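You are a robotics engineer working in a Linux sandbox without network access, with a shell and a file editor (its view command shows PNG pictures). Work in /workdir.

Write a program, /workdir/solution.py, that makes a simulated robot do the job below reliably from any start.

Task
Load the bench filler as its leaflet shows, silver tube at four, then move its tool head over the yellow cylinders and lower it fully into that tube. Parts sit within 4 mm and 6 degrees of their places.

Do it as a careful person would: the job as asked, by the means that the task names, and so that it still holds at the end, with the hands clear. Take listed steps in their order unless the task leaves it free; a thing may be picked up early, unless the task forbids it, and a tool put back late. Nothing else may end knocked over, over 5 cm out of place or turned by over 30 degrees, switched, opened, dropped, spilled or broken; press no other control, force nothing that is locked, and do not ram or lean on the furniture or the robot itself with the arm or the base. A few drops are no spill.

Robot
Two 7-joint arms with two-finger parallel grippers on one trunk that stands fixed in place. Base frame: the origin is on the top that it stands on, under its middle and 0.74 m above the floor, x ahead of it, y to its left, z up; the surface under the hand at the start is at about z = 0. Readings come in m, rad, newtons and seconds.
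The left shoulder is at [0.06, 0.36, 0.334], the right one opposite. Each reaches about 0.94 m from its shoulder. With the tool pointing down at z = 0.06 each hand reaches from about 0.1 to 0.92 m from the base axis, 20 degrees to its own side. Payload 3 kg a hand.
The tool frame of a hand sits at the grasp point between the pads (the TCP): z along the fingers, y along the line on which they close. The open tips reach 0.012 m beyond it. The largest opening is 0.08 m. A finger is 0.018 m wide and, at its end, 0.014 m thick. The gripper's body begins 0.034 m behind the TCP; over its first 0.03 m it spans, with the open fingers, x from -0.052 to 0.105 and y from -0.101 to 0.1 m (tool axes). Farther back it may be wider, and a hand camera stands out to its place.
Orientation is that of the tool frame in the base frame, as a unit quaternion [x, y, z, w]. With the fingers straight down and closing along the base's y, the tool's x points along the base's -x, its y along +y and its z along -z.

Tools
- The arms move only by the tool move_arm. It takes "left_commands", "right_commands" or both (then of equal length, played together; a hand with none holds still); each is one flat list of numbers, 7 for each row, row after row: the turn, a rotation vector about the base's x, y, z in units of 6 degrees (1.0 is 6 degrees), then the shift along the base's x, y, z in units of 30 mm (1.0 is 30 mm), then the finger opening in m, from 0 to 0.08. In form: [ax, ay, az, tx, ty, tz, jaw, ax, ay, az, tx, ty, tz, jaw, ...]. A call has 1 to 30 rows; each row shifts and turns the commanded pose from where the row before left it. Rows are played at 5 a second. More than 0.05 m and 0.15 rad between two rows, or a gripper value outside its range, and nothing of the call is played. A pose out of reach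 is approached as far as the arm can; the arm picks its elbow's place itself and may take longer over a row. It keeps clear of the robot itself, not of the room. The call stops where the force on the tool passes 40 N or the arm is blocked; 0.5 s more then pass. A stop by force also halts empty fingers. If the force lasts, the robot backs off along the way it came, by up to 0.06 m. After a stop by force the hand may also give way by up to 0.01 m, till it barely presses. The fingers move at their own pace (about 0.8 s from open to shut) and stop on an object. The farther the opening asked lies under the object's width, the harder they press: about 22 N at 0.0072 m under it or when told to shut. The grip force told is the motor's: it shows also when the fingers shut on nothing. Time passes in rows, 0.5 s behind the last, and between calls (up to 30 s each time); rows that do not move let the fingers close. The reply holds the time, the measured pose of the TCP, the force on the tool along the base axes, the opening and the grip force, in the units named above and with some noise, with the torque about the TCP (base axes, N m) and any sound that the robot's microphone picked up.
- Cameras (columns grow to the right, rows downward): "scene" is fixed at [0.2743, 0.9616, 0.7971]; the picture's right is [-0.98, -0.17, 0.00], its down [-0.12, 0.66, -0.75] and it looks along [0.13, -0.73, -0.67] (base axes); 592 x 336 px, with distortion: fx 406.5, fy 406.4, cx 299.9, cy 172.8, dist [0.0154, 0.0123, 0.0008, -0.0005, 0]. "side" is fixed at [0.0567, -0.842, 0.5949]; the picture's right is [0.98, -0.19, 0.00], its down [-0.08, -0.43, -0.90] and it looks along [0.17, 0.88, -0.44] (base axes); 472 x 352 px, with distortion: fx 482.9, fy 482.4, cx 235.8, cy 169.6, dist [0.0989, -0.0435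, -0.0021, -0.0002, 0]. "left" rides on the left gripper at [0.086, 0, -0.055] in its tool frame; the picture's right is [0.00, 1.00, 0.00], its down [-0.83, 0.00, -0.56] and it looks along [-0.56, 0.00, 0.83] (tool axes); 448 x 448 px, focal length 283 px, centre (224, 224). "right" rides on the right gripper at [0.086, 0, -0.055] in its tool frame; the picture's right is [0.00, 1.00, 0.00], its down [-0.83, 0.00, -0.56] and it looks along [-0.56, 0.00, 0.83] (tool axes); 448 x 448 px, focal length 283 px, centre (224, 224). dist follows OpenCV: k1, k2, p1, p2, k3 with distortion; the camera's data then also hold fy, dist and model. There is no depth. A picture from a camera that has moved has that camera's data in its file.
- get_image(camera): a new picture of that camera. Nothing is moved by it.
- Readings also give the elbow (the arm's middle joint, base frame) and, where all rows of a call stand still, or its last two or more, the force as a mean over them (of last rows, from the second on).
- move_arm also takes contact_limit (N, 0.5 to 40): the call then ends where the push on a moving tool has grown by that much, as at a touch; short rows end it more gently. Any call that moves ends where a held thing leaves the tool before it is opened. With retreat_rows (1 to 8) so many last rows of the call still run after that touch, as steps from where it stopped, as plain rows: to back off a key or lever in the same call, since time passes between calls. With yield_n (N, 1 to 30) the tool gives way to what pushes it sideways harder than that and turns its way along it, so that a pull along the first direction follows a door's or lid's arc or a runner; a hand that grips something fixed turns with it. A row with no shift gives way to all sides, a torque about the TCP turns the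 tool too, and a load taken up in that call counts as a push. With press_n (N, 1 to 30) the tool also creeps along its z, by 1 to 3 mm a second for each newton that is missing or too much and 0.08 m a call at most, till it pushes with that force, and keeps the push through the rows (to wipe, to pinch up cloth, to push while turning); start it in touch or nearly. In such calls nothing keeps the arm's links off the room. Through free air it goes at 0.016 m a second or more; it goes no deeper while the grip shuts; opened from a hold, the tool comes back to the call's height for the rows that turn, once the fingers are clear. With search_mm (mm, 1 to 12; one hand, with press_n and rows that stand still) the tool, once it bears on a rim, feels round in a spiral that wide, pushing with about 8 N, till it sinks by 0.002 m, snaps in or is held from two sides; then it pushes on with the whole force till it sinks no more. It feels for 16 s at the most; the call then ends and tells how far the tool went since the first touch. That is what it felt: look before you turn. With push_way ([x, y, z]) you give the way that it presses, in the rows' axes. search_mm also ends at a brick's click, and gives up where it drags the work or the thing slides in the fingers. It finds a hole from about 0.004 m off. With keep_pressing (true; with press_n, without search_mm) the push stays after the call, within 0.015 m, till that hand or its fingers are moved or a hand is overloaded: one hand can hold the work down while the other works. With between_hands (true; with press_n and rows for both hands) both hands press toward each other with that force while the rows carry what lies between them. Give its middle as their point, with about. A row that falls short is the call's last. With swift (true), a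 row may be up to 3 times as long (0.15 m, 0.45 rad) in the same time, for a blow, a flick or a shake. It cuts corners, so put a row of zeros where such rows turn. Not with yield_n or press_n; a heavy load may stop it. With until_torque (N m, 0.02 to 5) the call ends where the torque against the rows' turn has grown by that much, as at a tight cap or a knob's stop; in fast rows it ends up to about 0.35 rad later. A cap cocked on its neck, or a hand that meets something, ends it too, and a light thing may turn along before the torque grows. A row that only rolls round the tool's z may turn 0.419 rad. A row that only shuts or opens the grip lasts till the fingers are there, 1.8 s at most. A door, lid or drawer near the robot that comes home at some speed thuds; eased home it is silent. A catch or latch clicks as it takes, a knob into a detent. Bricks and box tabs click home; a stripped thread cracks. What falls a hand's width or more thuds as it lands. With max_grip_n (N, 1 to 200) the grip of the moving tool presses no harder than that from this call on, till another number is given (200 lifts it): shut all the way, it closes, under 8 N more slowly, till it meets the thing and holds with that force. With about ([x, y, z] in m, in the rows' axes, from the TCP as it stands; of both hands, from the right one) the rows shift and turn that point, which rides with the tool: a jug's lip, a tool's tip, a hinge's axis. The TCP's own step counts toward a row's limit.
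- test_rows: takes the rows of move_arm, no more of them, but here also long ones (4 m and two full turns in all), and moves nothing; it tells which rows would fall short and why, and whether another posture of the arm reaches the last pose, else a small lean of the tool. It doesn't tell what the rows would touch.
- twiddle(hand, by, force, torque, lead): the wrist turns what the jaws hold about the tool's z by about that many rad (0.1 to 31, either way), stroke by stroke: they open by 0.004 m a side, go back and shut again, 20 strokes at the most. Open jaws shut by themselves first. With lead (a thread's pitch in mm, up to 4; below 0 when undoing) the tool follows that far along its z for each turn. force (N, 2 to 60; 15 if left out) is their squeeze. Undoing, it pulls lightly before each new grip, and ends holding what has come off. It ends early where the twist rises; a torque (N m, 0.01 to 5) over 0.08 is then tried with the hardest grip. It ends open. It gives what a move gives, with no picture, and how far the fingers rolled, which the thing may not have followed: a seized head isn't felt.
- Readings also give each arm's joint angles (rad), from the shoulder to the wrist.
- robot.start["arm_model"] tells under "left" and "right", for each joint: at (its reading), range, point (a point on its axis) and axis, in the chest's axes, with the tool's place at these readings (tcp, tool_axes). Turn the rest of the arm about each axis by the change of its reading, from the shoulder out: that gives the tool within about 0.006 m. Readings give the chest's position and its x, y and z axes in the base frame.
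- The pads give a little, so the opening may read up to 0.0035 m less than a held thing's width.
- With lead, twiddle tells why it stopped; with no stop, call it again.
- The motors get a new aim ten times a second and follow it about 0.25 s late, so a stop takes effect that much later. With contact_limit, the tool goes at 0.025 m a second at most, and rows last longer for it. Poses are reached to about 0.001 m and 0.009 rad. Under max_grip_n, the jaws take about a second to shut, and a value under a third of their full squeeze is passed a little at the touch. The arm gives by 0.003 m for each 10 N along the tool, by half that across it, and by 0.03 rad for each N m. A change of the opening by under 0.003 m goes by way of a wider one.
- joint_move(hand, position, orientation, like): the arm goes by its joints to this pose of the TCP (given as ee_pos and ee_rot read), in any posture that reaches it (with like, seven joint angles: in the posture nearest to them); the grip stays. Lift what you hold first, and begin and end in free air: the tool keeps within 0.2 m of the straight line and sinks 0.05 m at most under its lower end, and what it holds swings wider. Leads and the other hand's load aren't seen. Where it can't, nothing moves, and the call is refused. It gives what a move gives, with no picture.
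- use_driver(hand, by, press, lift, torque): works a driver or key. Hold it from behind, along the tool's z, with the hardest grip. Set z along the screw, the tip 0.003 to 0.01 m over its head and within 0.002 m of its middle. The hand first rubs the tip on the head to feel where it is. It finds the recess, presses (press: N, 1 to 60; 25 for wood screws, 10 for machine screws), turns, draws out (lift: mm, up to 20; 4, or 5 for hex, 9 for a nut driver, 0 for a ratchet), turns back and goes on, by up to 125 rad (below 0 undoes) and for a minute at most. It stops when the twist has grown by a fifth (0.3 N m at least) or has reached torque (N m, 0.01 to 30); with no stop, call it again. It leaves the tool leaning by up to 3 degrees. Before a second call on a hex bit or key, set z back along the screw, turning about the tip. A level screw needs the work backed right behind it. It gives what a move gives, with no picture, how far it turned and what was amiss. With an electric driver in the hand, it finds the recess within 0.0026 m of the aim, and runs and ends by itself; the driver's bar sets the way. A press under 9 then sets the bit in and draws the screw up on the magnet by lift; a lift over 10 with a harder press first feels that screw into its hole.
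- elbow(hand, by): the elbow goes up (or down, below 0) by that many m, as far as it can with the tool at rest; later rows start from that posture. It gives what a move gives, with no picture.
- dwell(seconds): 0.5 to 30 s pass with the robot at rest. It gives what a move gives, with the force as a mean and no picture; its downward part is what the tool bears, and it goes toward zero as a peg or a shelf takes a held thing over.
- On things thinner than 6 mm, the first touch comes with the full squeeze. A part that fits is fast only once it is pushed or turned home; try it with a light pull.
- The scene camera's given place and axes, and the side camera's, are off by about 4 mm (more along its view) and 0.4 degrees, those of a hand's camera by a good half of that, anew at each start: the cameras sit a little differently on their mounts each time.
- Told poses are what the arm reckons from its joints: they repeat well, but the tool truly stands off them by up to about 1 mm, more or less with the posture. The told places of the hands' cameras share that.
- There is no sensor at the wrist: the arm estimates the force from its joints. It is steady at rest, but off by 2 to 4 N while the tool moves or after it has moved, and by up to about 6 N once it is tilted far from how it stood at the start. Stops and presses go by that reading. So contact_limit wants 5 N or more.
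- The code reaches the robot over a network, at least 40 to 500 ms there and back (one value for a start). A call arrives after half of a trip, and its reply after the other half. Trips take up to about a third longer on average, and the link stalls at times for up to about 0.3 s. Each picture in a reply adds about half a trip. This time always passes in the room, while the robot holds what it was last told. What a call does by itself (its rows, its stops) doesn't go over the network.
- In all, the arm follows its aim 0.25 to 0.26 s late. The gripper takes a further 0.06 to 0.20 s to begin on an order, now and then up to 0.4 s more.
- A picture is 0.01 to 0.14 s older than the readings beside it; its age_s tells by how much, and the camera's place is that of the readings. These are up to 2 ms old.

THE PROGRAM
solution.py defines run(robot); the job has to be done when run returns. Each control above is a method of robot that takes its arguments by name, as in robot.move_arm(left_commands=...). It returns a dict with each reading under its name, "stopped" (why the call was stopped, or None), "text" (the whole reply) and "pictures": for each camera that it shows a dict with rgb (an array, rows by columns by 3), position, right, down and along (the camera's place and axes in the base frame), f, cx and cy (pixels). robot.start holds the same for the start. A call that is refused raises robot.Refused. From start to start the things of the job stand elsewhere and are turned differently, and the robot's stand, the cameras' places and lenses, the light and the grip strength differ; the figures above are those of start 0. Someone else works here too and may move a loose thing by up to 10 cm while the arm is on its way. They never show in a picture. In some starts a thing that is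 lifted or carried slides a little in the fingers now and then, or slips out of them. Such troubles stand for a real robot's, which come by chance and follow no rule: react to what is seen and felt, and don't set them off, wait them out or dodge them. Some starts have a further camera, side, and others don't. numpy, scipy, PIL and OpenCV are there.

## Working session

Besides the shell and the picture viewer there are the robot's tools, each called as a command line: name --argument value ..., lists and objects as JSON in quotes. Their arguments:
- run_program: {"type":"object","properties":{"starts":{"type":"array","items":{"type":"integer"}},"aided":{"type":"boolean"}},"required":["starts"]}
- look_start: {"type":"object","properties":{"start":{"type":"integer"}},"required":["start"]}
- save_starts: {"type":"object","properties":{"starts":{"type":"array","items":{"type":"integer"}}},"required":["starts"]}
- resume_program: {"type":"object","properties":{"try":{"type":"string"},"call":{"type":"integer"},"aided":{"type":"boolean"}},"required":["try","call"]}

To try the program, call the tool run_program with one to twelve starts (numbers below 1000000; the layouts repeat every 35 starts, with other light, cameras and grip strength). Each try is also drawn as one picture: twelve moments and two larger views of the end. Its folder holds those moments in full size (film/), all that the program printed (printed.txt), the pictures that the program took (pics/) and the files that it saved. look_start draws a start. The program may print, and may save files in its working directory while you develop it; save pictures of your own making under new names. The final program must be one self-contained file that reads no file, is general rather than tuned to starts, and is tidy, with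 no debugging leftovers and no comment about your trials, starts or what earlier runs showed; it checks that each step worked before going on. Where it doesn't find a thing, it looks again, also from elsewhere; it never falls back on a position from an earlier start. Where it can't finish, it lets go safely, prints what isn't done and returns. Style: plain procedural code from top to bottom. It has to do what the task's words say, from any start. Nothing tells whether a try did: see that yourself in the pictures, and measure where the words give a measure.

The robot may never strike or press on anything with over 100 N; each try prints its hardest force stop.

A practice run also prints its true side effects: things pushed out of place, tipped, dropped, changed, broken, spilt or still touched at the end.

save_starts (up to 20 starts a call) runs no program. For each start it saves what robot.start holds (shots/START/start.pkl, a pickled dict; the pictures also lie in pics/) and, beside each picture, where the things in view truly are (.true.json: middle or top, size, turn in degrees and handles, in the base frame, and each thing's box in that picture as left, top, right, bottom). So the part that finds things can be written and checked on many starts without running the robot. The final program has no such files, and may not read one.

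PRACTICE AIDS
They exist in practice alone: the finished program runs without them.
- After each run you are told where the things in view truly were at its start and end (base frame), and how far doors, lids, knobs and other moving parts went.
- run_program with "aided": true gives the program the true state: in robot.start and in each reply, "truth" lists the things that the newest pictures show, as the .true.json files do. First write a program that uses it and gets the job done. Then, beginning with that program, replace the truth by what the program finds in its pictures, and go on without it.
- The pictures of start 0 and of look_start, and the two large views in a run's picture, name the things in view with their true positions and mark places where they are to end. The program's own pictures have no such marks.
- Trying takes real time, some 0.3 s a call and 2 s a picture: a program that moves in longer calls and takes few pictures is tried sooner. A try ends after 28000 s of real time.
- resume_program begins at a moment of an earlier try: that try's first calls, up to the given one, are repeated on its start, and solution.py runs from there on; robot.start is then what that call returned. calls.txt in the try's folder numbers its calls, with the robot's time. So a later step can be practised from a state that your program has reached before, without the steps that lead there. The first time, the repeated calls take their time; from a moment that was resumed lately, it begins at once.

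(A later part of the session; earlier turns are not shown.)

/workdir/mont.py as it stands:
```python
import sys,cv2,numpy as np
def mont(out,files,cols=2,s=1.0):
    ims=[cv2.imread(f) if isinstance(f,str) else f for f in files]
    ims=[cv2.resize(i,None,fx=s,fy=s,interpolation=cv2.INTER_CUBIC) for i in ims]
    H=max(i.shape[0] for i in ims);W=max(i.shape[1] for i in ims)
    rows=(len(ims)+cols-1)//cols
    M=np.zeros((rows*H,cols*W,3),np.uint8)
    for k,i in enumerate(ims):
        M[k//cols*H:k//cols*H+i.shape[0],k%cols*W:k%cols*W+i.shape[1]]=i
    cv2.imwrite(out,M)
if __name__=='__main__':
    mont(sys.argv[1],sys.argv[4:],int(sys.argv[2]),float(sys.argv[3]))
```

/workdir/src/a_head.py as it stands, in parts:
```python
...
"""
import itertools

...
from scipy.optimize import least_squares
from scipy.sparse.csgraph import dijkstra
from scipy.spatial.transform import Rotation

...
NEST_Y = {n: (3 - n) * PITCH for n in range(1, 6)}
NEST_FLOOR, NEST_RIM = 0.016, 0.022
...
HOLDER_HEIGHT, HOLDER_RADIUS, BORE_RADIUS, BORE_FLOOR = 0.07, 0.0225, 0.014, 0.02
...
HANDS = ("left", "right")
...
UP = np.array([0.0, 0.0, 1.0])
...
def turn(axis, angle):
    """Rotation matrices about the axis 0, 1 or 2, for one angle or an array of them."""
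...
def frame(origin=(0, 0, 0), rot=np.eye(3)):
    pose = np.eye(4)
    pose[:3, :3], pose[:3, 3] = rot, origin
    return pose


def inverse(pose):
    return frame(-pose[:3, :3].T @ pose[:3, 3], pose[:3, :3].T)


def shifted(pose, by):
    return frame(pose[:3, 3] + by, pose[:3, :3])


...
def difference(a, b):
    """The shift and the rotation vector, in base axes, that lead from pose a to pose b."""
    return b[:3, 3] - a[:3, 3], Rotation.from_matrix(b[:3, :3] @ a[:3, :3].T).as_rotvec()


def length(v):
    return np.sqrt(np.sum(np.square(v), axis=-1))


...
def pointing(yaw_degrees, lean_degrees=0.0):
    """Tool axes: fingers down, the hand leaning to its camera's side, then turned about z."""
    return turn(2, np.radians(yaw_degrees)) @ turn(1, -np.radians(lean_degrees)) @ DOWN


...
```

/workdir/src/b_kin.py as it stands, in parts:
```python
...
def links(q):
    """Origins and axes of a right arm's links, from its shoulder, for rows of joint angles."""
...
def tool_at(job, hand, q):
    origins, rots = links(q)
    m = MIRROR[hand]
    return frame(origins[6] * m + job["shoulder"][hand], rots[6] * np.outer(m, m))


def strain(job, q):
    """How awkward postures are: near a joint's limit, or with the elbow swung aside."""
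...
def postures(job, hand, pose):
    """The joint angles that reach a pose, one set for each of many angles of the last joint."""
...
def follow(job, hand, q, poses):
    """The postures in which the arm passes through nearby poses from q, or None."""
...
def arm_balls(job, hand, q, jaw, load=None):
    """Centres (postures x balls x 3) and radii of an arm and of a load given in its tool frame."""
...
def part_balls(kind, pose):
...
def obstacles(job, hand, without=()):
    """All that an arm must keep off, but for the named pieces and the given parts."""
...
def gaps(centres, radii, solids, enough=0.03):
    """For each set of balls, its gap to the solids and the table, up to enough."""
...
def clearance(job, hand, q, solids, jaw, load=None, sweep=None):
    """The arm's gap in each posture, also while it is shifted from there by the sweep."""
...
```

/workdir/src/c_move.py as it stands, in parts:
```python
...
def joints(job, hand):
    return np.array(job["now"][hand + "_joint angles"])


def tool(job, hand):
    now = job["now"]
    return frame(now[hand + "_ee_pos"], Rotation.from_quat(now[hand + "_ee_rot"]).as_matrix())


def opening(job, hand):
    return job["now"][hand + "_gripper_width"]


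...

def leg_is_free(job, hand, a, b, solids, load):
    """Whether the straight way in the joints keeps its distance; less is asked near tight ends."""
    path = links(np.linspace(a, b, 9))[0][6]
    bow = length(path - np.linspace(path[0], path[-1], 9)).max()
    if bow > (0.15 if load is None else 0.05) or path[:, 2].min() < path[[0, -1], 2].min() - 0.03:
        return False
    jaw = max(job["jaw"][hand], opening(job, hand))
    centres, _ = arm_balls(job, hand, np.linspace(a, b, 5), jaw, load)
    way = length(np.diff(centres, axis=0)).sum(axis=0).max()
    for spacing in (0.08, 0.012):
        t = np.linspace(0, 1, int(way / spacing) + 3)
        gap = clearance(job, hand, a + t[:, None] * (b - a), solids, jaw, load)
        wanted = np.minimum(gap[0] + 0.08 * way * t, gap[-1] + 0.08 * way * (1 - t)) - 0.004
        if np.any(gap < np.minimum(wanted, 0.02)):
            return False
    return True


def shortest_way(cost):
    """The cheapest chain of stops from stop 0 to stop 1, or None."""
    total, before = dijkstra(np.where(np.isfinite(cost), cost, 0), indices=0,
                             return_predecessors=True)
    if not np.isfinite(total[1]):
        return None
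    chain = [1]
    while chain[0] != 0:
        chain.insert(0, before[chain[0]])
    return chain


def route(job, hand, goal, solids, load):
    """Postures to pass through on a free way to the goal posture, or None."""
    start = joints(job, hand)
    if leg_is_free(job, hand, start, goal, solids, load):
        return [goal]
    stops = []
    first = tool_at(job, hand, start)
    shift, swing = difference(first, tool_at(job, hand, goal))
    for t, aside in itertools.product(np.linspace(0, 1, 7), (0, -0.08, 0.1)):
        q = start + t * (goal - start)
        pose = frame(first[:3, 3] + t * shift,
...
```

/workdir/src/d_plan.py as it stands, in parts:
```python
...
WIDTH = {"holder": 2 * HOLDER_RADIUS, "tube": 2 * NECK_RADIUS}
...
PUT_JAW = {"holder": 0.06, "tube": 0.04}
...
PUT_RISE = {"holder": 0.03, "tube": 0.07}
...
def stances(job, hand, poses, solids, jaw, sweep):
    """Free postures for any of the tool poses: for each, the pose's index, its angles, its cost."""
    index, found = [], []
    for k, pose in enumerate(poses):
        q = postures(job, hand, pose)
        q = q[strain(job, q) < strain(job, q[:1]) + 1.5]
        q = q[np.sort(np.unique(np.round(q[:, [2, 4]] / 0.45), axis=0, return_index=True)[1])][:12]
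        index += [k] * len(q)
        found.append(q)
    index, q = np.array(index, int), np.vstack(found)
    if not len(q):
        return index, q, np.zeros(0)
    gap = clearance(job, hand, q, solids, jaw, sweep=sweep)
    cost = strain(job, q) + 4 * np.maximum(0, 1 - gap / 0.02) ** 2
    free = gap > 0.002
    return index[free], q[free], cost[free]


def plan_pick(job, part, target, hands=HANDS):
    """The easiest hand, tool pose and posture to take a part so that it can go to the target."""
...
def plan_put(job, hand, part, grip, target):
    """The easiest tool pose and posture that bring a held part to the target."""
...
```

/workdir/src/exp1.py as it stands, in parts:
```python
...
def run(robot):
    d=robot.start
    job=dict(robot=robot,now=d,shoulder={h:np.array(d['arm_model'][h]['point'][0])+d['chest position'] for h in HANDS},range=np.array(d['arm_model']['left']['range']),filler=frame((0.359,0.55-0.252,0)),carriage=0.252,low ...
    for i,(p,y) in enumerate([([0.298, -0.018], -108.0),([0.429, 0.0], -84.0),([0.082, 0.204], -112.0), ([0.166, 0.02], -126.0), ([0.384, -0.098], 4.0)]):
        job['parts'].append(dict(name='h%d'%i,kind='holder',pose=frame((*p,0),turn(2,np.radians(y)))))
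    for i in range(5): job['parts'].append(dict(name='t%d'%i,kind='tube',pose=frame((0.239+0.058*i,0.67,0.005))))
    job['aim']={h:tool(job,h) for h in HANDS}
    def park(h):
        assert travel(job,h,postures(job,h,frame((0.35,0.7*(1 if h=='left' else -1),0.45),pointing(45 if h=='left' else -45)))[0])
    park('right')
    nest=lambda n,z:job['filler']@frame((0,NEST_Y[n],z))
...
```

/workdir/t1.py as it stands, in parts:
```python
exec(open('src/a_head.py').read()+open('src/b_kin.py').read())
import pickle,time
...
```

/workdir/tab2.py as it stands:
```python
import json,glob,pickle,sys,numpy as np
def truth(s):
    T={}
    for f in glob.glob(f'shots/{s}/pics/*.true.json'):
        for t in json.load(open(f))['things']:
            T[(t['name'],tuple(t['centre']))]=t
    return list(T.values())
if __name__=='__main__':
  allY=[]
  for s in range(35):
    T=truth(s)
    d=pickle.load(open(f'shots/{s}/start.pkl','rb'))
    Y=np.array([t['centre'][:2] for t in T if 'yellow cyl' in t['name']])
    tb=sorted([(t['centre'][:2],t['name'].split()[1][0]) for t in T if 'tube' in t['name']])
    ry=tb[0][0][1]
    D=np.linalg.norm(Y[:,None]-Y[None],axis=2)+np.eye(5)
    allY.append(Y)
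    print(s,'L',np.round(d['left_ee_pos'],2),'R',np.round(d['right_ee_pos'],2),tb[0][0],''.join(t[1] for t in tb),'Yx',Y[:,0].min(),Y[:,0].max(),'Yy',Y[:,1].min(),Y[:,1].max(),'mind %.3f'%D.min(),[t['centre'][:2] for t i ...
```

```bash
cd /workdir; cat $(ls -d runs/* | tail -1)/log.txt | grep -v -e ' jm ' -e settle | cut -c1-250 | sed 's/  */ /g'
```

```text
[1 3 p-1] pick plan h0 left cost 2.83 lean -20 yaw 12 [ 1.15 0.35 -0.19 2.42 0.69 0.64 0.57]
[1 3 p-1] t 0.554574487
[4 8 p0] truth ['small yellow cylinder', [0.298, -0.018, 0.035], -108.0, 0, [0.0, 0.07]]
[5 11 p0] at [ 0.298 -0.0181 0.0576] F [ 0. -0.1 0.4] [-0.06, -0.01, 0.0] w 0.07 0.0 err [ 0. -0.1 -0.4] [-0.1 -0.1 -0.09]
[6 12 p0] shut [ 0.2979 -0.0181 0.0578] F [ 0.1 -0.6 0.5] [-0.06, 0.04, -0.08] w 0.0456 30.8 err [-0.1 -0.1 -0.2] [-0.1 -0.1 -0.09]
[7 12 p1] truth ['small yellow cylinder', [0.298, -0.018, 0.035], -108.0, 0, [0.0, 0.07]]
[8 14 p1] up [ 0.2982 -0.0174 0.1033] F [-0.8 -0.6 -3.5] [-0.02, 0.09, -0.03] w 0.0456 31.1
[8 14 p1] put plan cost 1.79 yaw -150 [ 1.34 0.46 -1.16 2.82 2.23 0.21 1.72]
[16 29 p1] hover [0.3589 0.4478 0.0934] F [-0.4 -0.6 -1.7] [-0.11, 0.13, -0.01] w 0.0456 31.2
[17 29 p2] truth ['small yellow cylinder', [0.359, 0.448, 0.07], 90.0, 0, [0.035, 0.106]]
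[18 31 p2] TEXT move_arm stopped in row 5 (left hand): the force on the tool changed by as much as was asked; the commanded pose now lies on the row's line, as far along as the tool got ["stopped in row 5 (left hand): the force on the tool changed by
[18 31 p2] down [0.359 0.4487 0.0785] F [ 0. 0. -2.4] [0.03, 0.05, -0.04] w 0.0456 31.3 err [-0.0642 0.574 4.7 ] [-0.06 -0.3 0.36]
[19 31 p3] truth ['small yellow cylinder', [0.359, 0.448, 0.056], 90.0, 0, [0.021, 0.091]]
[22 34 p4] truth ['small yellow cylinder', [0.36, 0.447, 0.051], 90.0, 0, [0.016, 0.086]]
[22 34 p4] pick plan h1 left cost 1.01 lean -10 yaw -159 [ 0.53 0.43 0.21 2.33 -0.69 0.39 -1.42]
[22 34 p4] t 0.49196782400000005
[23 37 p4] no route left
[23 37 p4] Traceback (most recent call last):
 File "solution.py", line 696, in run
 _run(_Proxy(robot))
 ~~~~^^^^^^^^^^^^^^^
 File "solution.py", line 641, in run
 carry(job,job['parts'][1],nest(4,NEST_FLOOR),['left'])
 ~~~~~^^^^^^^^^^^^^^^^^^^^^^^^^^^^^^^^^^^^^^^^^^^^^^^^^
 File "solution.py", line 615, in carry
 q=follow(job,hand,a[3],[shifted(pick,UP*0.05)])[-1]; assert travel(job,hand,q)
 ~~~~~~^^^^^^^^^^^^
AssertionError

[23 37 p4] cpu 2
```

```bash
cd /workdir; ls src runs; cat runs/009_start3/log.txt | cut -c1-330 | sed 's/  */ /g' | grep -e ' jm ' -e settle -e TEXT; python3 -c "
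import pickle
from mont import mont
P=pickle.load(open('runs/009_start3/P.pkl','rb'))
mont('v/a.png',[p['pic']['rgb'][::-1,::-1,::-1].copy() for p in P],3,1.2); print(P[-1]['now']['left_joint angles'])"
```

```text
runs:
003_start3
004_start3
005_start3
006_start3
007_start3
008_start3
009_start3

src:
a_head.py
b_kin.py
c_move.py
d_plan.py
dbg.py
exp1.py
exp2.py
[1 3 p-1] jm right [ 0.35 -0.7 0.45] dq 0.99 dt 3.3 qerr 0.007 err [ 0.9 -0.1 0.2]
[3 8 p-1] jm left [ 0.298 -0.018 0.108] dq 1.12 dt 2.8 qerr 0.046 err [ 0.2077 -0.1075 0.1917]
[9 16 p1] jm left [0.3181 0.1379 0.1003] dq 0.47 dt 2.2 qerr 0.088 err [0.1527 0.7579 0.1695]
[10 19 p1] jm left [0.3386 0.293 0.0971] dq 0.80 dt 2.3 qerr 0.052 err [0.1235 0.0675 0.1494]
[11 21 p1] jm left [0.3488 0.3706 0.1254] dq 1.12 dt 2.4 qerr 0.154 err [-0.2779 -0.1749 -0.0049]
[12 24 p1] jm left [0.3488 0.3706 0.0954] dq 0.82 dt 2.3 qerr 0.026 err [0.1088 0.0263 0.5077]
[13 25 p1] jm left [0.359 0.4481 0.0938] dq 0.72 dt 1.9 qerr 0.026 err [ 0.203 -0.2222 -0.3589]
[14 26 p1] settle [-0.397 -0.3222 0.5411] [ 0.41 0.09 -0.17]
[15 28 p1] settle [-0.197 0.5778 0.0411] [-0.07 0.07 -0.13]
[16 29 p1] settle [-0.097 -0.3222 -0.3589] [-0.15 -0.32 0.19]
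[18 31 p2] TEXT move_arm stopped in row 5 (left hand): the force on the tool changed by as much as was asked; the commanded pose now lies on the row's line, as far along as the tool got ["stopped in row 5 (left hand): the force on the tool changed by as much as was asked; the commanded pose now lies on the row's line, as far alo
[1.475, 0.195, -1.379, 2.808, 2.248, -0.021, 1.546]
```

View /workdir/v/a.png

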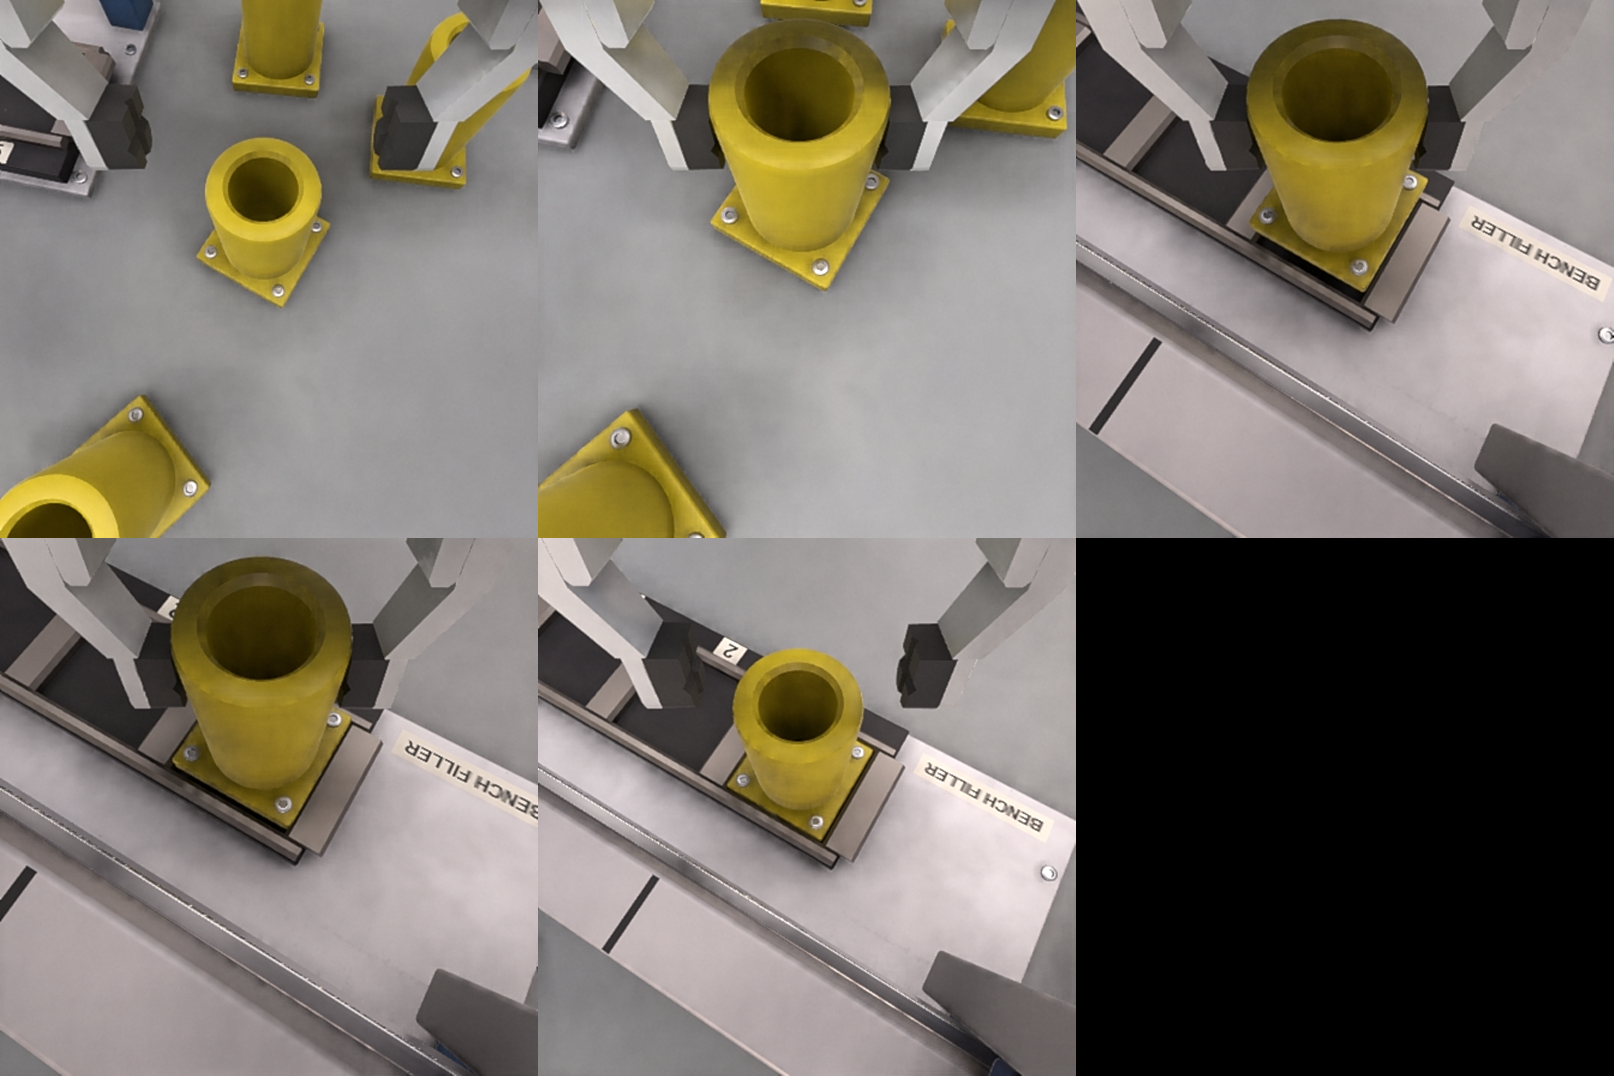

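```bash
cd /workdir; python3 - <<'E'
s=open('src/c_move.py').read()
a=s.index("def leg_is_free")
s=s[:a]+'''def leg_is_free(job, hand, a, b, solids, load):
    """Whether the straight way in the joints keeps its distance; less is asked near tight ends."""
    jaw = max(job["jaw"][hand], opening(job, hand))
    centres, radii = arm_balls(job, hand, np.linspace(a, b, 7), jaw, load)
    way = length(np.diff(centres, axis=0)).sum(axis=0).max()
    for count in (7, int(way / 0.012) + 3):
        t = np.linspace(0, 1, count)
        if count != 7:
            centres, radii = arm_balls(job, hand, a + t[:, None] * (b - a), jaw, load)
        gap = gaps(centres, radii, solids)
        wanted = np.minimum(gap[0] + 0.06 * way * t, gap[-1] + 0.06 * way * (1 - t)) - 0.003
        if np.any(gap < np.minimum(wanted, 0.02)):
            return False
    return True


def detours(job, hand, start, goal):
    """Postures above and beside the way between two postures, and round its two ends."""
    first = tool_at(job, hand, start)
    shift, swing = difference(first, tool_at(job, hand, goal))
    stops = []
    for t in np.linspace(0, 1, 5):
        asides = [(0, 0), (-0.08, 0), (0.1, 0)] + [(0, -0.07), (0, 0.07)] * (t in (0, 1))
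        for aside in asides:
            q = start + t * (goal - start)
            pose = frame(first[:3, 3] + t * shift,
                         Rotation.from_rotvec(t * swing).as_matrix() @ first[:3, :3])
            if length(difference(pose, tool_at(job, hand, q))[1]) > 0.8:
                pose[:3, :3] = tool_at(job, hand, q)[:3, :3]
            for rise in (0, 0.03, 0.07, 0.12, 0.18, 0.25, 0.34):
                track = follow(job, hand, q, [shifted(pose, (*aside, rise))])
                if track is not None:
                    q = track[-1]
                    stops.append(q)
    high = np.linspace(start, goal, 3)
    high[:, 0] += high[:, 2]
    high[:, 1:6] = (-0.5, 0, 2.0, 0, 1.64)
    return np.array(stops + list(high[np.isfinite(strain(job, high))]))


def route(job, hand, goal, solids, load):
    """Postures to pass through on a short free way to the goal posture, or None."""
    start = joints(job, hand)
    path = links(np.linspace(start, goal, 3))[0][6]
    direct = load is None or length(path[1] - (path[0] + path[2]) / 2) < 0.05
    if direct and leg_is_free(job, hand, start, goal, solids, load):
        return [goal]
    stops = detours(job, hand, start, goal)
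    if len(stops):
        stops = stops[clearance(job, hand, stops, solids, opening(job, hand), load) > 0.012]
    stops = np.array([start, goal, *stops])
    half = length((links((stops[:, None] + stops) / 2)[0][6] - links(stops)[0][6]) * [1, 1, 2])
    cost = 0.2 + 0.1 * length(stops[:, None] - stops) + half + half.T
    before, queue = {}, [(0.0, 0.0, 0, 0)]
    while queue and 1 not in before:
        _, spent, i, j = heapq.heappop(queue)
        if j in before or j and not leg_is_free(job, hand, stops[i], stops[j], solids, load):
            continue
        before[j] = i
        for k in {1, *np.argsort(cost[j])[:30], *range(len(stops))[-3:]} - set(before):
            heapq.heappush(queue, (spent + cost[j, k] + cost[k, 1], spent + cost[j, k], j, k))
    if 1 not in before:
        return None
    chain = [1]
    while chain[0] != 0:
        chain.insert(0, before[chain[0]])
    way = []
    while len(chain) > 1:
        skip = next(k for k in range(len(chain) - 1, 0, -1) if k == 1 or (
            cost[chain[0], chain[k]] < cost[chain[:k], chain[1:k + 1]].sum()
            and leg_is_free(job, hand, stops[chain[0]], stops[chain[k]], solids, load)))
        chain = chain[skip:]
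        way.append(stops[chain[0]])
    return way


def swing_to(job, hand, q, splits=3):
    """Moves an arm by its joints, in shorter legs where a long one sags or is refused."""
    path = links(np.linspace(joints(job, hand), q, 9))[0][6]
    sags = (path[:, 2].min() < path[[0, -1], 2].min() - 0.03
            or length(path - np.linspace(path[0], path[-1], 9)).max() > 0.15)
    if not sags:
        aim = tool_at(job, hand, q)
        try:
            job["now"] = job["robot"].joint_move(
                hand=hand, position=aim[:3, 3].tolist(), like=q.tolist(),
                orientation=Rotation.from_matrix(aim[:3, :3]).as_quat().tolist())
            log(" jm", hand, aim[:3, 3], "qerr %.3f" % np.abs(joints(job, hand) - q).max())  #DBG
            there = not job["now"]["stopped"] and length(difference(tool(job, hand), aim)[0]) < 0.008
            job["aim"][hand] = aim if there else tool(job, hand)
            return there
        except job["robot"].Refused:
            pass
    return (splits > 0 and swing_to(job, hand, (joints(job, hand) + q) / 2, splits - 1)
            and swing_to(job, hand, q, splits - 1))


def travel(job, hand, goal, load=None):
    """Takes an arm round the obstacles to a posture; returns whether it got there."""
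    stops = route(job, hand, goal, obstacles(job, hand), load)
    if stops is None: log("no route", hand, joints(job, hand), goal)  #DBG
    return stops is not None and all(swing_to(job, hand, q) for q in stops)


'''
open('src/c_move.py','w').write(s)
s=open('src/a_head.py').read()
s=s.replace("import itertools","import heapq\nimport itertools").replace("from scipy.sparse.csgraph import dijkstra\n","")
open('src/a_head.py','w').write(s)
E
cat > t2.py <<'E'
import sys,pickle,time
exec(''.join(open('src/%s.py'%f).read() for f in ('a_head','b_kin','c_move','d_plan')))
from tab2 import truth
np.set_printoptions(precision=3,suppress=True,linewidth=200)
L=[]
def log(*a): L.append(' '.join(map(str,a)))
def setq(job,h,q): job['now'][h+'_joint angles']=q
def go(job,h,q,load=None):
    t=time.time();r=route(job,h,q,obstacles(job,h),load)
    if r is None: s='NOROUTE'
    else:
        w=[joints(job,h)]+r;P=np.vstack([links(np.linspace(a,b,9))[0][6] for a,b in zip(w,w[1:])])
        s='%d/z%.2f/L%.2f'%(len(r),P[:,2].max()+.334,length(np.diff(P,axis=0)).sum())
    setq(job,h,q);return s+'/%.0fs'%(time.time()-t)
for s in map(int,sys.argv[1:]):
    d=pickle.load(open(f'shots/{s}/start.pkl','rb'));T=truth(s)
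    tubes=sorted([t['centre'][:2] for t in T if 'tube' in t['name']]);y0=tubes[0][1]-0.12
    job=dict(now=d,shoulder={h:np.array(d['arm_model'][h]['point'][0])+d['chest position'] for h in HANDS},range=np.array(d['arm_model']['left']['range']),filler=frame((0.36,y0-0.253,0)),carriage=0.253,lowered=0,parts=[],jaw=dict(left=.06,right=.06))
    H=[dict(name='h%d'%i,kind='holder',pose=frame((*t['centre'][:2],0),turn(2,np.radians(t['yaw'])))) for i,t in enumerate(T) if 'yellow cyl' in t['name']]
    H.sort(key=lambda p:length(p['pose'][:2,3]-[0.33,y0-0.4]))
    U=[dict(name='t%d'%i,kind='tube',pose=frame((*tubes[i],0.005))) for i in (2,3,4,1,0)]
    job['parts']=H+U
    park={h:postures(job,h,frame((0.35,0.7*(1 if h=='left' else -1),0.45),pointing(45 if h=='left' else -45)))[0] for h in HANDS}
    print('start',s,'y0 %.2f'%y0)
    for h in HANDS:setq(job,h,park[h])
    for k,p in enumerate(H+U):
        kind=p['kind'];tg=job['filler']@frame((0,NEST_Y[k%5+1],NEST_FLOOR+(BORE_FLOOR if kind=='tube' else 0)))
        keep={h:joints(job,h) for h in HANDS}
        for h in HANDS:setq(job,h,park[h])
        pl=plan_pick(job,p,tg)
        if pl is None: print('  NOPLAN',p['name'],p['pose'][:2,3]);p['pose']=tg;continue
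        h=pl['hand'];setq(job,h,keep[h]);d[h+'_gripper_width']=job['jaw'][h]=PUT_JAW[kind]
        a=go(job,h,pl['hover']);grip=inverse(pl['pose'])@p['pose'];xy=p['pose'][:2,3];p['pose']=None
        d[h+'_gripper_width']=job['jaw'][h]=WIDTH[kind]
        put,q=plan_put(job,h,p,grip,tg);q=follow(job,h,q,[shifted(put,UP*PUT_RISE[kind])])[-1]
        b=go(job,h,q,part_balls(kind,grip));p['pose']=tg
        print('  ',xy,L[-2][10:].split('[')[0],'|',L[-1][9:].split('[')[0],a,b)
E
OMP_NUM_THREADS=1 python3 t2.py 3 6 0 1 10
```

```text
start 3 y0 0.55
   [ 0.298 -0.018] h4 left cost 2.70 lean -20 yaw 12  | cost 1.64 yaw -150  1/z0.45/L0.95/0s 4/z0.13/L0.55/0s
   [0.429 0.   ] h8 right cost 1.31 lean -20 yaw -144  | cost 0.52 yaw -150  2/z0.45/L0.88/0s 3/z0.13/L0.42/0s
   [0.166 0.02 ] h2 right cost 1.63 lean -20 yaw 174  | cost 0.53 yaw -150  2/z0.13/L0.41/0s 1/z0.11/L0.34/0s
   [0.082 0.204] h0 right cost 1.24 lean 20 yaw 98  | cost 0.54 yaw 30  2/z0.17/L0.34/0s 2/z0.13/L0.29/0s
   [ 0.384 -0.098] h6 right cost 1.09 lean -10 yaw -146  | cost 0.66 yaw -150  2/z0.13/L0.38/0s 2/z0.10/L0.25/0s
   [0.355 0.67 ] t2 left cost 2.49 lean 20 yaw -30  | cost 0.57 yaw 120  NOROUTE/0s 4/z0.55/L1.15/1s
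   [0.413 0.67 ] t3 left cost 1.35 lean 20 yaw -60  | cost 0.09 yaw -135  2/z0.37/L0.66/0s 3/z0.37/L0.68/1s
   [0.471 0.67 ] t4 left cost 0.61 lean -20 yaw 15  | cost 0.00 yaw -15  2/z0.28/L0.45/0s 2/z0.29/L0.54/0s
   [0.297 0.67 ] t1 left cost 1.21 lean 20 yaw -30  | cost 0.13 yaw -135  4/z0.31/L0.63/0s 4/z0.37/L0.70/1s
   [0.239 0.67 ] t0 left cost 0.45 lean 0 yaw -30  | cost 0.02 yaw -120  3/z0.31/L0.62/0s 4/z0.36/L0.75/1s
start 6 y0 0.35
   [ 0.235 -0.109] h0 right cost 1.46 lean -20 yaw 123  | cost 0.48 yaw -150  1/z0.45/L0.83/0s 1/z0.11/L0.38/0s
   [ 0.343 -0.175] h4 right cost 1.55 lean -20 yaw 29  | cost 0.55 yaw -150  2/z0.13/L0.46/0s 2/z0.13/L0.39/0s
   [ 0.428 -0.194] h8 right cost 1.37 lean -20 yaw 113  | cost 0.56 yaw -150  3/z0.17/L0.47/0s 3/z0.11/L0.35/0s
   [ 0.219 -0.222] h2 left cost 1.55 lean -20 yaw 103  | cost 0.63 yaw -150  2/z0.45/L1.16/0s 2/z0.10/L0.28/0s
   [ 0.324 -0.282] h6 left cost 1.14 lean -10 yaw -173  | cost 0.67 yaw -150  2/z0.13/L0.32/0s 1/z0.11/L0.23/0s
   [0.355 0.47 ] t2 left cost 1.65 lean 10 yaw -135  | cost 0.38 yaw 120  2/z0.34/L0.86/1s 4/z0.35/L0.57/1s
   [0.413 0.47 ] t3 left cost 1.53 lean 20 yaw -150  | cost 0.46 yaw 165  3/z0.30/L0.46/0s 4/z0.29/L0.50/1s
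   [0.471 0.47 ] t4 left cost 0.51 lean -20 yaw 30  | cost 0.02 yaw -30  3/z0.22/L0.43/0s 3/z0.26/L0.50/0s
   [0.297 0.47 ] t1 left cost 1.48 lean 20 yaw -135  | cost 0.02 yaw 150  2/z0.39/L0.81/0s 4/z0.35/L0.76/1s
   [0.239 0.47 ] t0 left cost 2.84 lean 10 yaw -15  | cost 0.07 yaw 15  2/z0.39/L1.17/0s 3/z0.43/L1.16/0s
start 0 y0 0.40
   [ 0.234 -0.029] h0 right cost 1.42 lean -20 yaw 77  | cost 0.42 yaw -150  1/z0.45/L0.92/0s 2/z0.13/L0.35/0s
   [ 0.348 -0.165] h4 right cost 1.59 lean -20 yaw 143  | cost 0.58 yaw -150  3/z0.13/L0.51/0s 2/z0.13/L0.39/0s
   [ 0.432 -0.17 ] h8 right cost 1.34 lean -20 yaw 122  | cost 0.54 yaw -150  2/z0.17/L0.54/0s 2/z0.19/L0.42/1s
   [ 0.166 -0.184] h2 left cost 1.71 lean -20 yaw -6  | cost 0.68 yaw -150  1/z0.45/L1.22/0s 2/z0.13/L0.34/0s
   [ 0.333 -0.257] h6 left cost 1.16 lean -10 yaw -163  | cost 0.68 yaw -150  2/z0.13/L0.34/0s 2/z0.11/L0.26/0s
   [0.355 0.52 ] t2 left cost 2.27 lean 20 yaw -150  | cost 0.41 yaw 120  2/z0.34/L0.87/0s 4/z0.35/L0.61/1s
   [0.413 0.52 ] t3 left cost 1.60 lean 20 yaw -150  | cost 0.54 yaw 165  3/z0.27/L0.45/1s 4/z0.29/L0.50/1s
   [0.471 0.52 ] t4 left cost 0.54 lean -20 yaw 30  | cost 0.04 yaw -45  3/z0.22/L0.43/0s 3/z0.26/L0.50/0s
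   [0.297 0.52 ] t1 left cost 1.35 lean -20 yaw 45  | cost 0.02 yaw -30  3/z0.37/L0.67/0s 4/z0.35/L0.76/1s
   [0.239 0.52 ] t0 left cost 1.79 lean -20 yaw 45  | cost 0.02 yaw -45  2/z0.36/L0.74/0s 4/z0.38/L0.84/1s
start 1 y0 0.45
   [0.241 0.051] h4 right cost 1.38 lean -20 yaw -101  | cost 0.41 yaw -150  1/z0.45/L1.05/0s 2/z0.13/L0.33/0s
   [ 0.348 -0.08 ] h8 right cost 1.45 lean 20 yaw -21  | cost 0.53 yaw 30  2/z0.17/L0.45/0s 2/z0.13/L0.36/0s
   [ 0.178 -0.073] h0 right cost 1.51 lean -20 yaw 110  | cost 0.59 yaw -150  2/z0.13/L0.40/0s 1/z0.11/L0.33/0s
   [ 0.229 -0.179] h2 left cost 1.46 lean -20 yaw 139  | cost 0.76 yaw -150  1/z0.45/L1.20/0s 2/z0.10/L0.33/0s
   [ 0.388 -0.211] h6 right cost 1.27 lean 10 yaw -44  | cost 0.67 yaw 30  1/z0.45/L0.68/0s 2/z0.10/L0.26/0s
   [0.355 0.57 ] t2 left cost 2.20 lean 10 yaw -135  | cost 0.68 yaw 120  1/z0.45/L0.37/0s 5/z0.35/L0.56/1s
   [0.413 0.57 ] t3 left cost 1.65 lean -20 yaw 120  | cost 0.14 yaw 45  4/z0.37/L0.66/1s 3/z0.37/L0.68/1s
   [0.471 0.57 ] t4 left cost 0.55 lean -20 yaw 30  | cost 0.02 yaw -30  3/z0.29/L0.53/0s 3/z0.26/L0.50/0s
   [0.297 0.57 ] t1 left cost 1.29 lean 0 yaw -30  | cost 0.04 yaw -60  3/z0.33/L0.64/0s 3/z0.43/L0.82/1s
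   [0.239 0.57 ] t0 left cost 0.86 lean -20 yaw 60  | cost 0.02 yaw -30  4/z0.31/L0.67/0s 4/z0.36/L0.87/1s
start 10 y0 0.50
   [0.24 0.03] h0 right cost 1.48 lean -20 yaw 137  | cost 0.44 yaw -150  1/z0.45/L0.99/0s 2/z0.12/L0.53/0s
   [ 0.352 -0.015] h4 right cost 1.65 lean 20 yaw 15  | cost 0.53 yaw 30  2/z0.17/L0.45/0s 2/z0.11/L0.34/0s
   [ 0.443 -0.042] h8 right cost 1.18 lean -20 yaw -142  | cost 0.53 yaw -150  3/z0.17/L0.44/0s 3/z0.10/L0.34/0s
   [ 0.343 -0.109] h6 right cost 1.41 lean -20 yaw 98  | cost 0.55 yaw -150  2/z0.13/L0.37/0s 2/z0.13/L0.29/0s
   [ 0.247 -0.191] h2 left cost 1.18 lean -10 yaw -176  | cost 0.72 yaw -150  1/z0.45/L1.19/0s 1/z0.11/L0.32/0s
   [0.355 0.62 ] t2 left cost 2.52 lean 20 yaw -30  | cost 0.53 yaw 120  NOROUTE/0s 4/z0.55/L1.19/1s
   [0.413 0.62 ] t3 left cost 1.47 lean 20 yaw -60  | cost 0.14 yaw -135  2/z0.38/L0.67/0s 3/z0.37/L0.68/1s
   [0.471 0.62 ] t4 left cost 0.57 lean 20 yaw -135  | cost 0.01 yaw 165  3/z0.33/L0.54/0s 2/z0.26/L0.48/0s
   [0.297 0.62 ] t1 left cost 0.94 lean 0 yaw -30  | cost 0.09 yaw -90  3/z0.30/L0.59/0s 4/z0.35/L0.70/1s
   [0.239 0.62 ] t0 left cost 0.72 lean -20 yaw 90  | cost 0.02 yaw -30  3/z0.33/L0.65/0s 4/z0.36/L0.78/1s
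```

```bash
cd /workdir; python3 - <<'E'
s=open('src/c_move.py').read()
a=s.index("def route");b=s.index("def swing_to")
s=s[:a]+'''def search(job, hand, stops, solids, load):
    """A short free chain of postures from the first stop to the second, or None."""
    half = length((links((stops[:, None] + stops) / 2)[0][6] - links(stops)[0][6]) * [1, 1, 2])
    cost = 0.2 + 0.1 * length(stops[:, None] - stops) + half + half.T
    before, queue = {}, [(0.0, 0.0, 0, 0)]
    while queue and 1 not in before:
        _, spent, i, j = heapq.heappop(queue)
        if j in before or j and not leg_is_free(job, hand, stops[i], stops[j], solids, load):
            continue
        before[j] = i
        nearest = np.argsort(cost[j])
        for k in {1, *nearest[:20], *nearest[20:80:3]} - set(before):
            heapq.heappush(queue, (spent + cost[j, k] + 1.2 * cost[k, 1], spent + cost[j, k], j, k))
    if 1 not in before:
        return None
    chain, way = [1], []
    while chain[0] != 0:
        chain.insert(0, before[chain[0]])
    while len(chain) > 1:
        skip = next(k for k in range(len(chain) - 1, 0, -1) if k == 1 or (
            cost[chain[0], chain[k]] < cost[chain[:k], chain[1:k + 1]].sum()
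            and leg_is_free(job, hand, stops[chain[0]], stops[chain[k]], solids, load)))
        chain = chain[skip:]
        way.append(stops[chain[0]])
    return way


def route(job, hand, goal, solids, load):
    """Postures to pass through on a free way to the goal posture, or None."""
    start = joints(job, hand)
    path = links(np.linspace(start, goal, 3))[0][6]
    direct = load is None or length(path[1] - (path[0] + path[2]) / 2) < 0.05
    if direct and leg_is_free(job, hand, start, goal, solids, load):
        return [goal]
    stops = detours(job, hand, start, goal)
    for _ in range(3):
        stops = stops[np.isfinite(strain(job, stops))
                      & (clearance(job, hand, stops, solids, opening(job, hand), load) > 0.012)]
        everywhere = np.array([start, goal, *stops])
        way = search(job, hand, everywhere, solids, load)
        if way is not None:
            return way
        more = job["random"].choice(everywhere, 150) + job["random"].normal(0, 0.25, (150, 7))
        stops = np.vstack([stops, more])
    return None


'''+s[b:]
s=s.replace("    return np.array(stops + list(high[np.isfinite(strain(job, high))]))","    return np.array([*stops, *high])")
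open('src/c_move.py','w').write(s)
s=open('src/d_plan.py').read()
s=s.replace("4 * np.maximum(0, 1 - gap / 0.02) ** 2","4 * np.maximum(0, 1 - gap / 0.014) ** 2 + 0.5 * (1 - gap / 0.03) ** 2")
open('src/d_plan.py','w').write(s)
s=open('src/exp1.py').read()
s=s.replace("0.359,0.55-0.252","0.3605,0.55-0.253").replace("carriage=0.252","carriage=0.253").replace("0.327]","0.328]").replace("UP*0.05)])[-1]; assert","UP*0.045)])[-1]; assert")
open('src/exp1.py','w').write(s)
E
OMP_NUM_THREADS=1 python3 t2.py 3 10 | grep -e t2 -e t3 -e NO; cat src/{a_head,b_kin,c_move,d_plan,exp1,dbg}.py > solution.py
```

```text
   [0.355 0.67 ] t2 left cost 2.38 lean 20 yaw -150  | cost 0.74 yaw 135  1/z0.49/L0.45/0s 4/z0.33/L0.61/1s
   [0.413 0.67 ] t3 left cost 1.03 lean 20 yaw -60  | cost 0.11 yaw -135  4/z0.24/L0.42/0s 4/z0.35/L0.59/1s
   [0.355 0.62 ] t2 left cost 2.24 lean 20 yaw -135  | cost 0.55 yaw 135  2/z0.26/L0.77/0s 4/z0.33/L0.61/1s
   [0.413 0.62 ] t3 left cost 1.11 lean -20 yaw 45  | cost 0.05 yaw -15  3/z0.33/L0.56/0s 3/z0.31/L0.62/1s
```

run_program --starts '[3]' --aided true

```text
start 3: the program ran to its end; ended at 170 s after 112 calls; force stops 0; side effects: none; picture: runs/010_start3/film.png
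truly, at the start (base frame, m): small yellow cylinder middle [0.082, 0.204, 0.035], turned -112.0 degrees; short black tube middle [0.239, 0.67, 0.063], turned -90.0 degrees; small yellow cylinder middle [0.166, 0.02, 0.035], turned -126.0 degrees; short black tube middle [0.471, 0.67, 0.063], turned -90.0 degrees; small yellow cylinder middle [0.298, -0.018, 0.035], turned -108.0 degrees; short black tube middle [0.355, 0.67, 0.063], turned -90.0 degrees; small yellow cylinder middle [0.384, -0.098, 0.035], turned 4.0 degrees; short silver tube middle [0.297, 0.67, 0.063], turned -90.0 degrees; small yellow cylinder middle [0.429, 0.0, 0.035], turned -84.0 degrees; short black tube middle [0.413, 0.67, 0.063], turned -90.0 degrees; filler tool head middle [0.361, 0.55, 0.249], slid to 0.0 (shut 0.0, open 0.04); filler carriage middle [0.415, 0.55, 0.182], slid to 0.0 (shut 0.0, open 0.407); filler leaflet middle [0.606, 0.164, 0.133], turned -88.0 degrees; hose chart middle [0.624, -0.44, 0.133], turned -90.0 degrees; yellow hose plug middle [0.375, -0.19, 0.008], turned -90.0 degrees; yellow hose plug middle [0.375, -0.27, 0.008], turned -90.0 degrees
truly, at the end (base frame, m): small yellow cylinder middle [0.082, 0.204, 0.035], turned -112.0 degrees; short black tube middle [0.239, 0.67, 0.063], turned -90.0 degrees; small yellow cylinder middle [0.166, 0.02, 0.035], turned -126.0 degrees; short black tube middle [0.471, 0.67, 0.063], turned -90.0 degrees; small yellow cylinder middle [0.36, 0.447, 0.051], turned 90.0 degrees; short black tube middle [0.359, 0.448, 0.086], turned -165.0 degrees; small yellow cylinder middle [0.384, -0.098, 0.035], turned 4.0 degrees; short silver tube middle [0.473, 0.197, 0.013], turned 3.0 degrees; small yellow cylinder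 middle [0.359, 0.222, 0.054], turned -89.0 degrees; short black tube middle [0.413, 0.67, 0.063], turned -90.0 degrees
truly, parts that move: filler tool head slides from 0 (shut) to 40 (open) mm: 0 at the start, 0 to 0 on the way, 0 at the end; filler carriage slides from 0 (shut) to 407 (open) mm: 0 at the start, 0 to 331.3 on the way, 331.3 at the end
Traceback (most recent call last):
  File "solution.py", line 717, in run
    _run(_Proxy(robot))
    ~~~~^^^^^^^^^^^^^^^
  File "solution.py", line 676, in run
    a=A[0]; G=H@frame((0,0,0),pointing(0,a[1])); set_jaw(job,hand,0.05)
      ~^^^
IndexError: list index out of range
```

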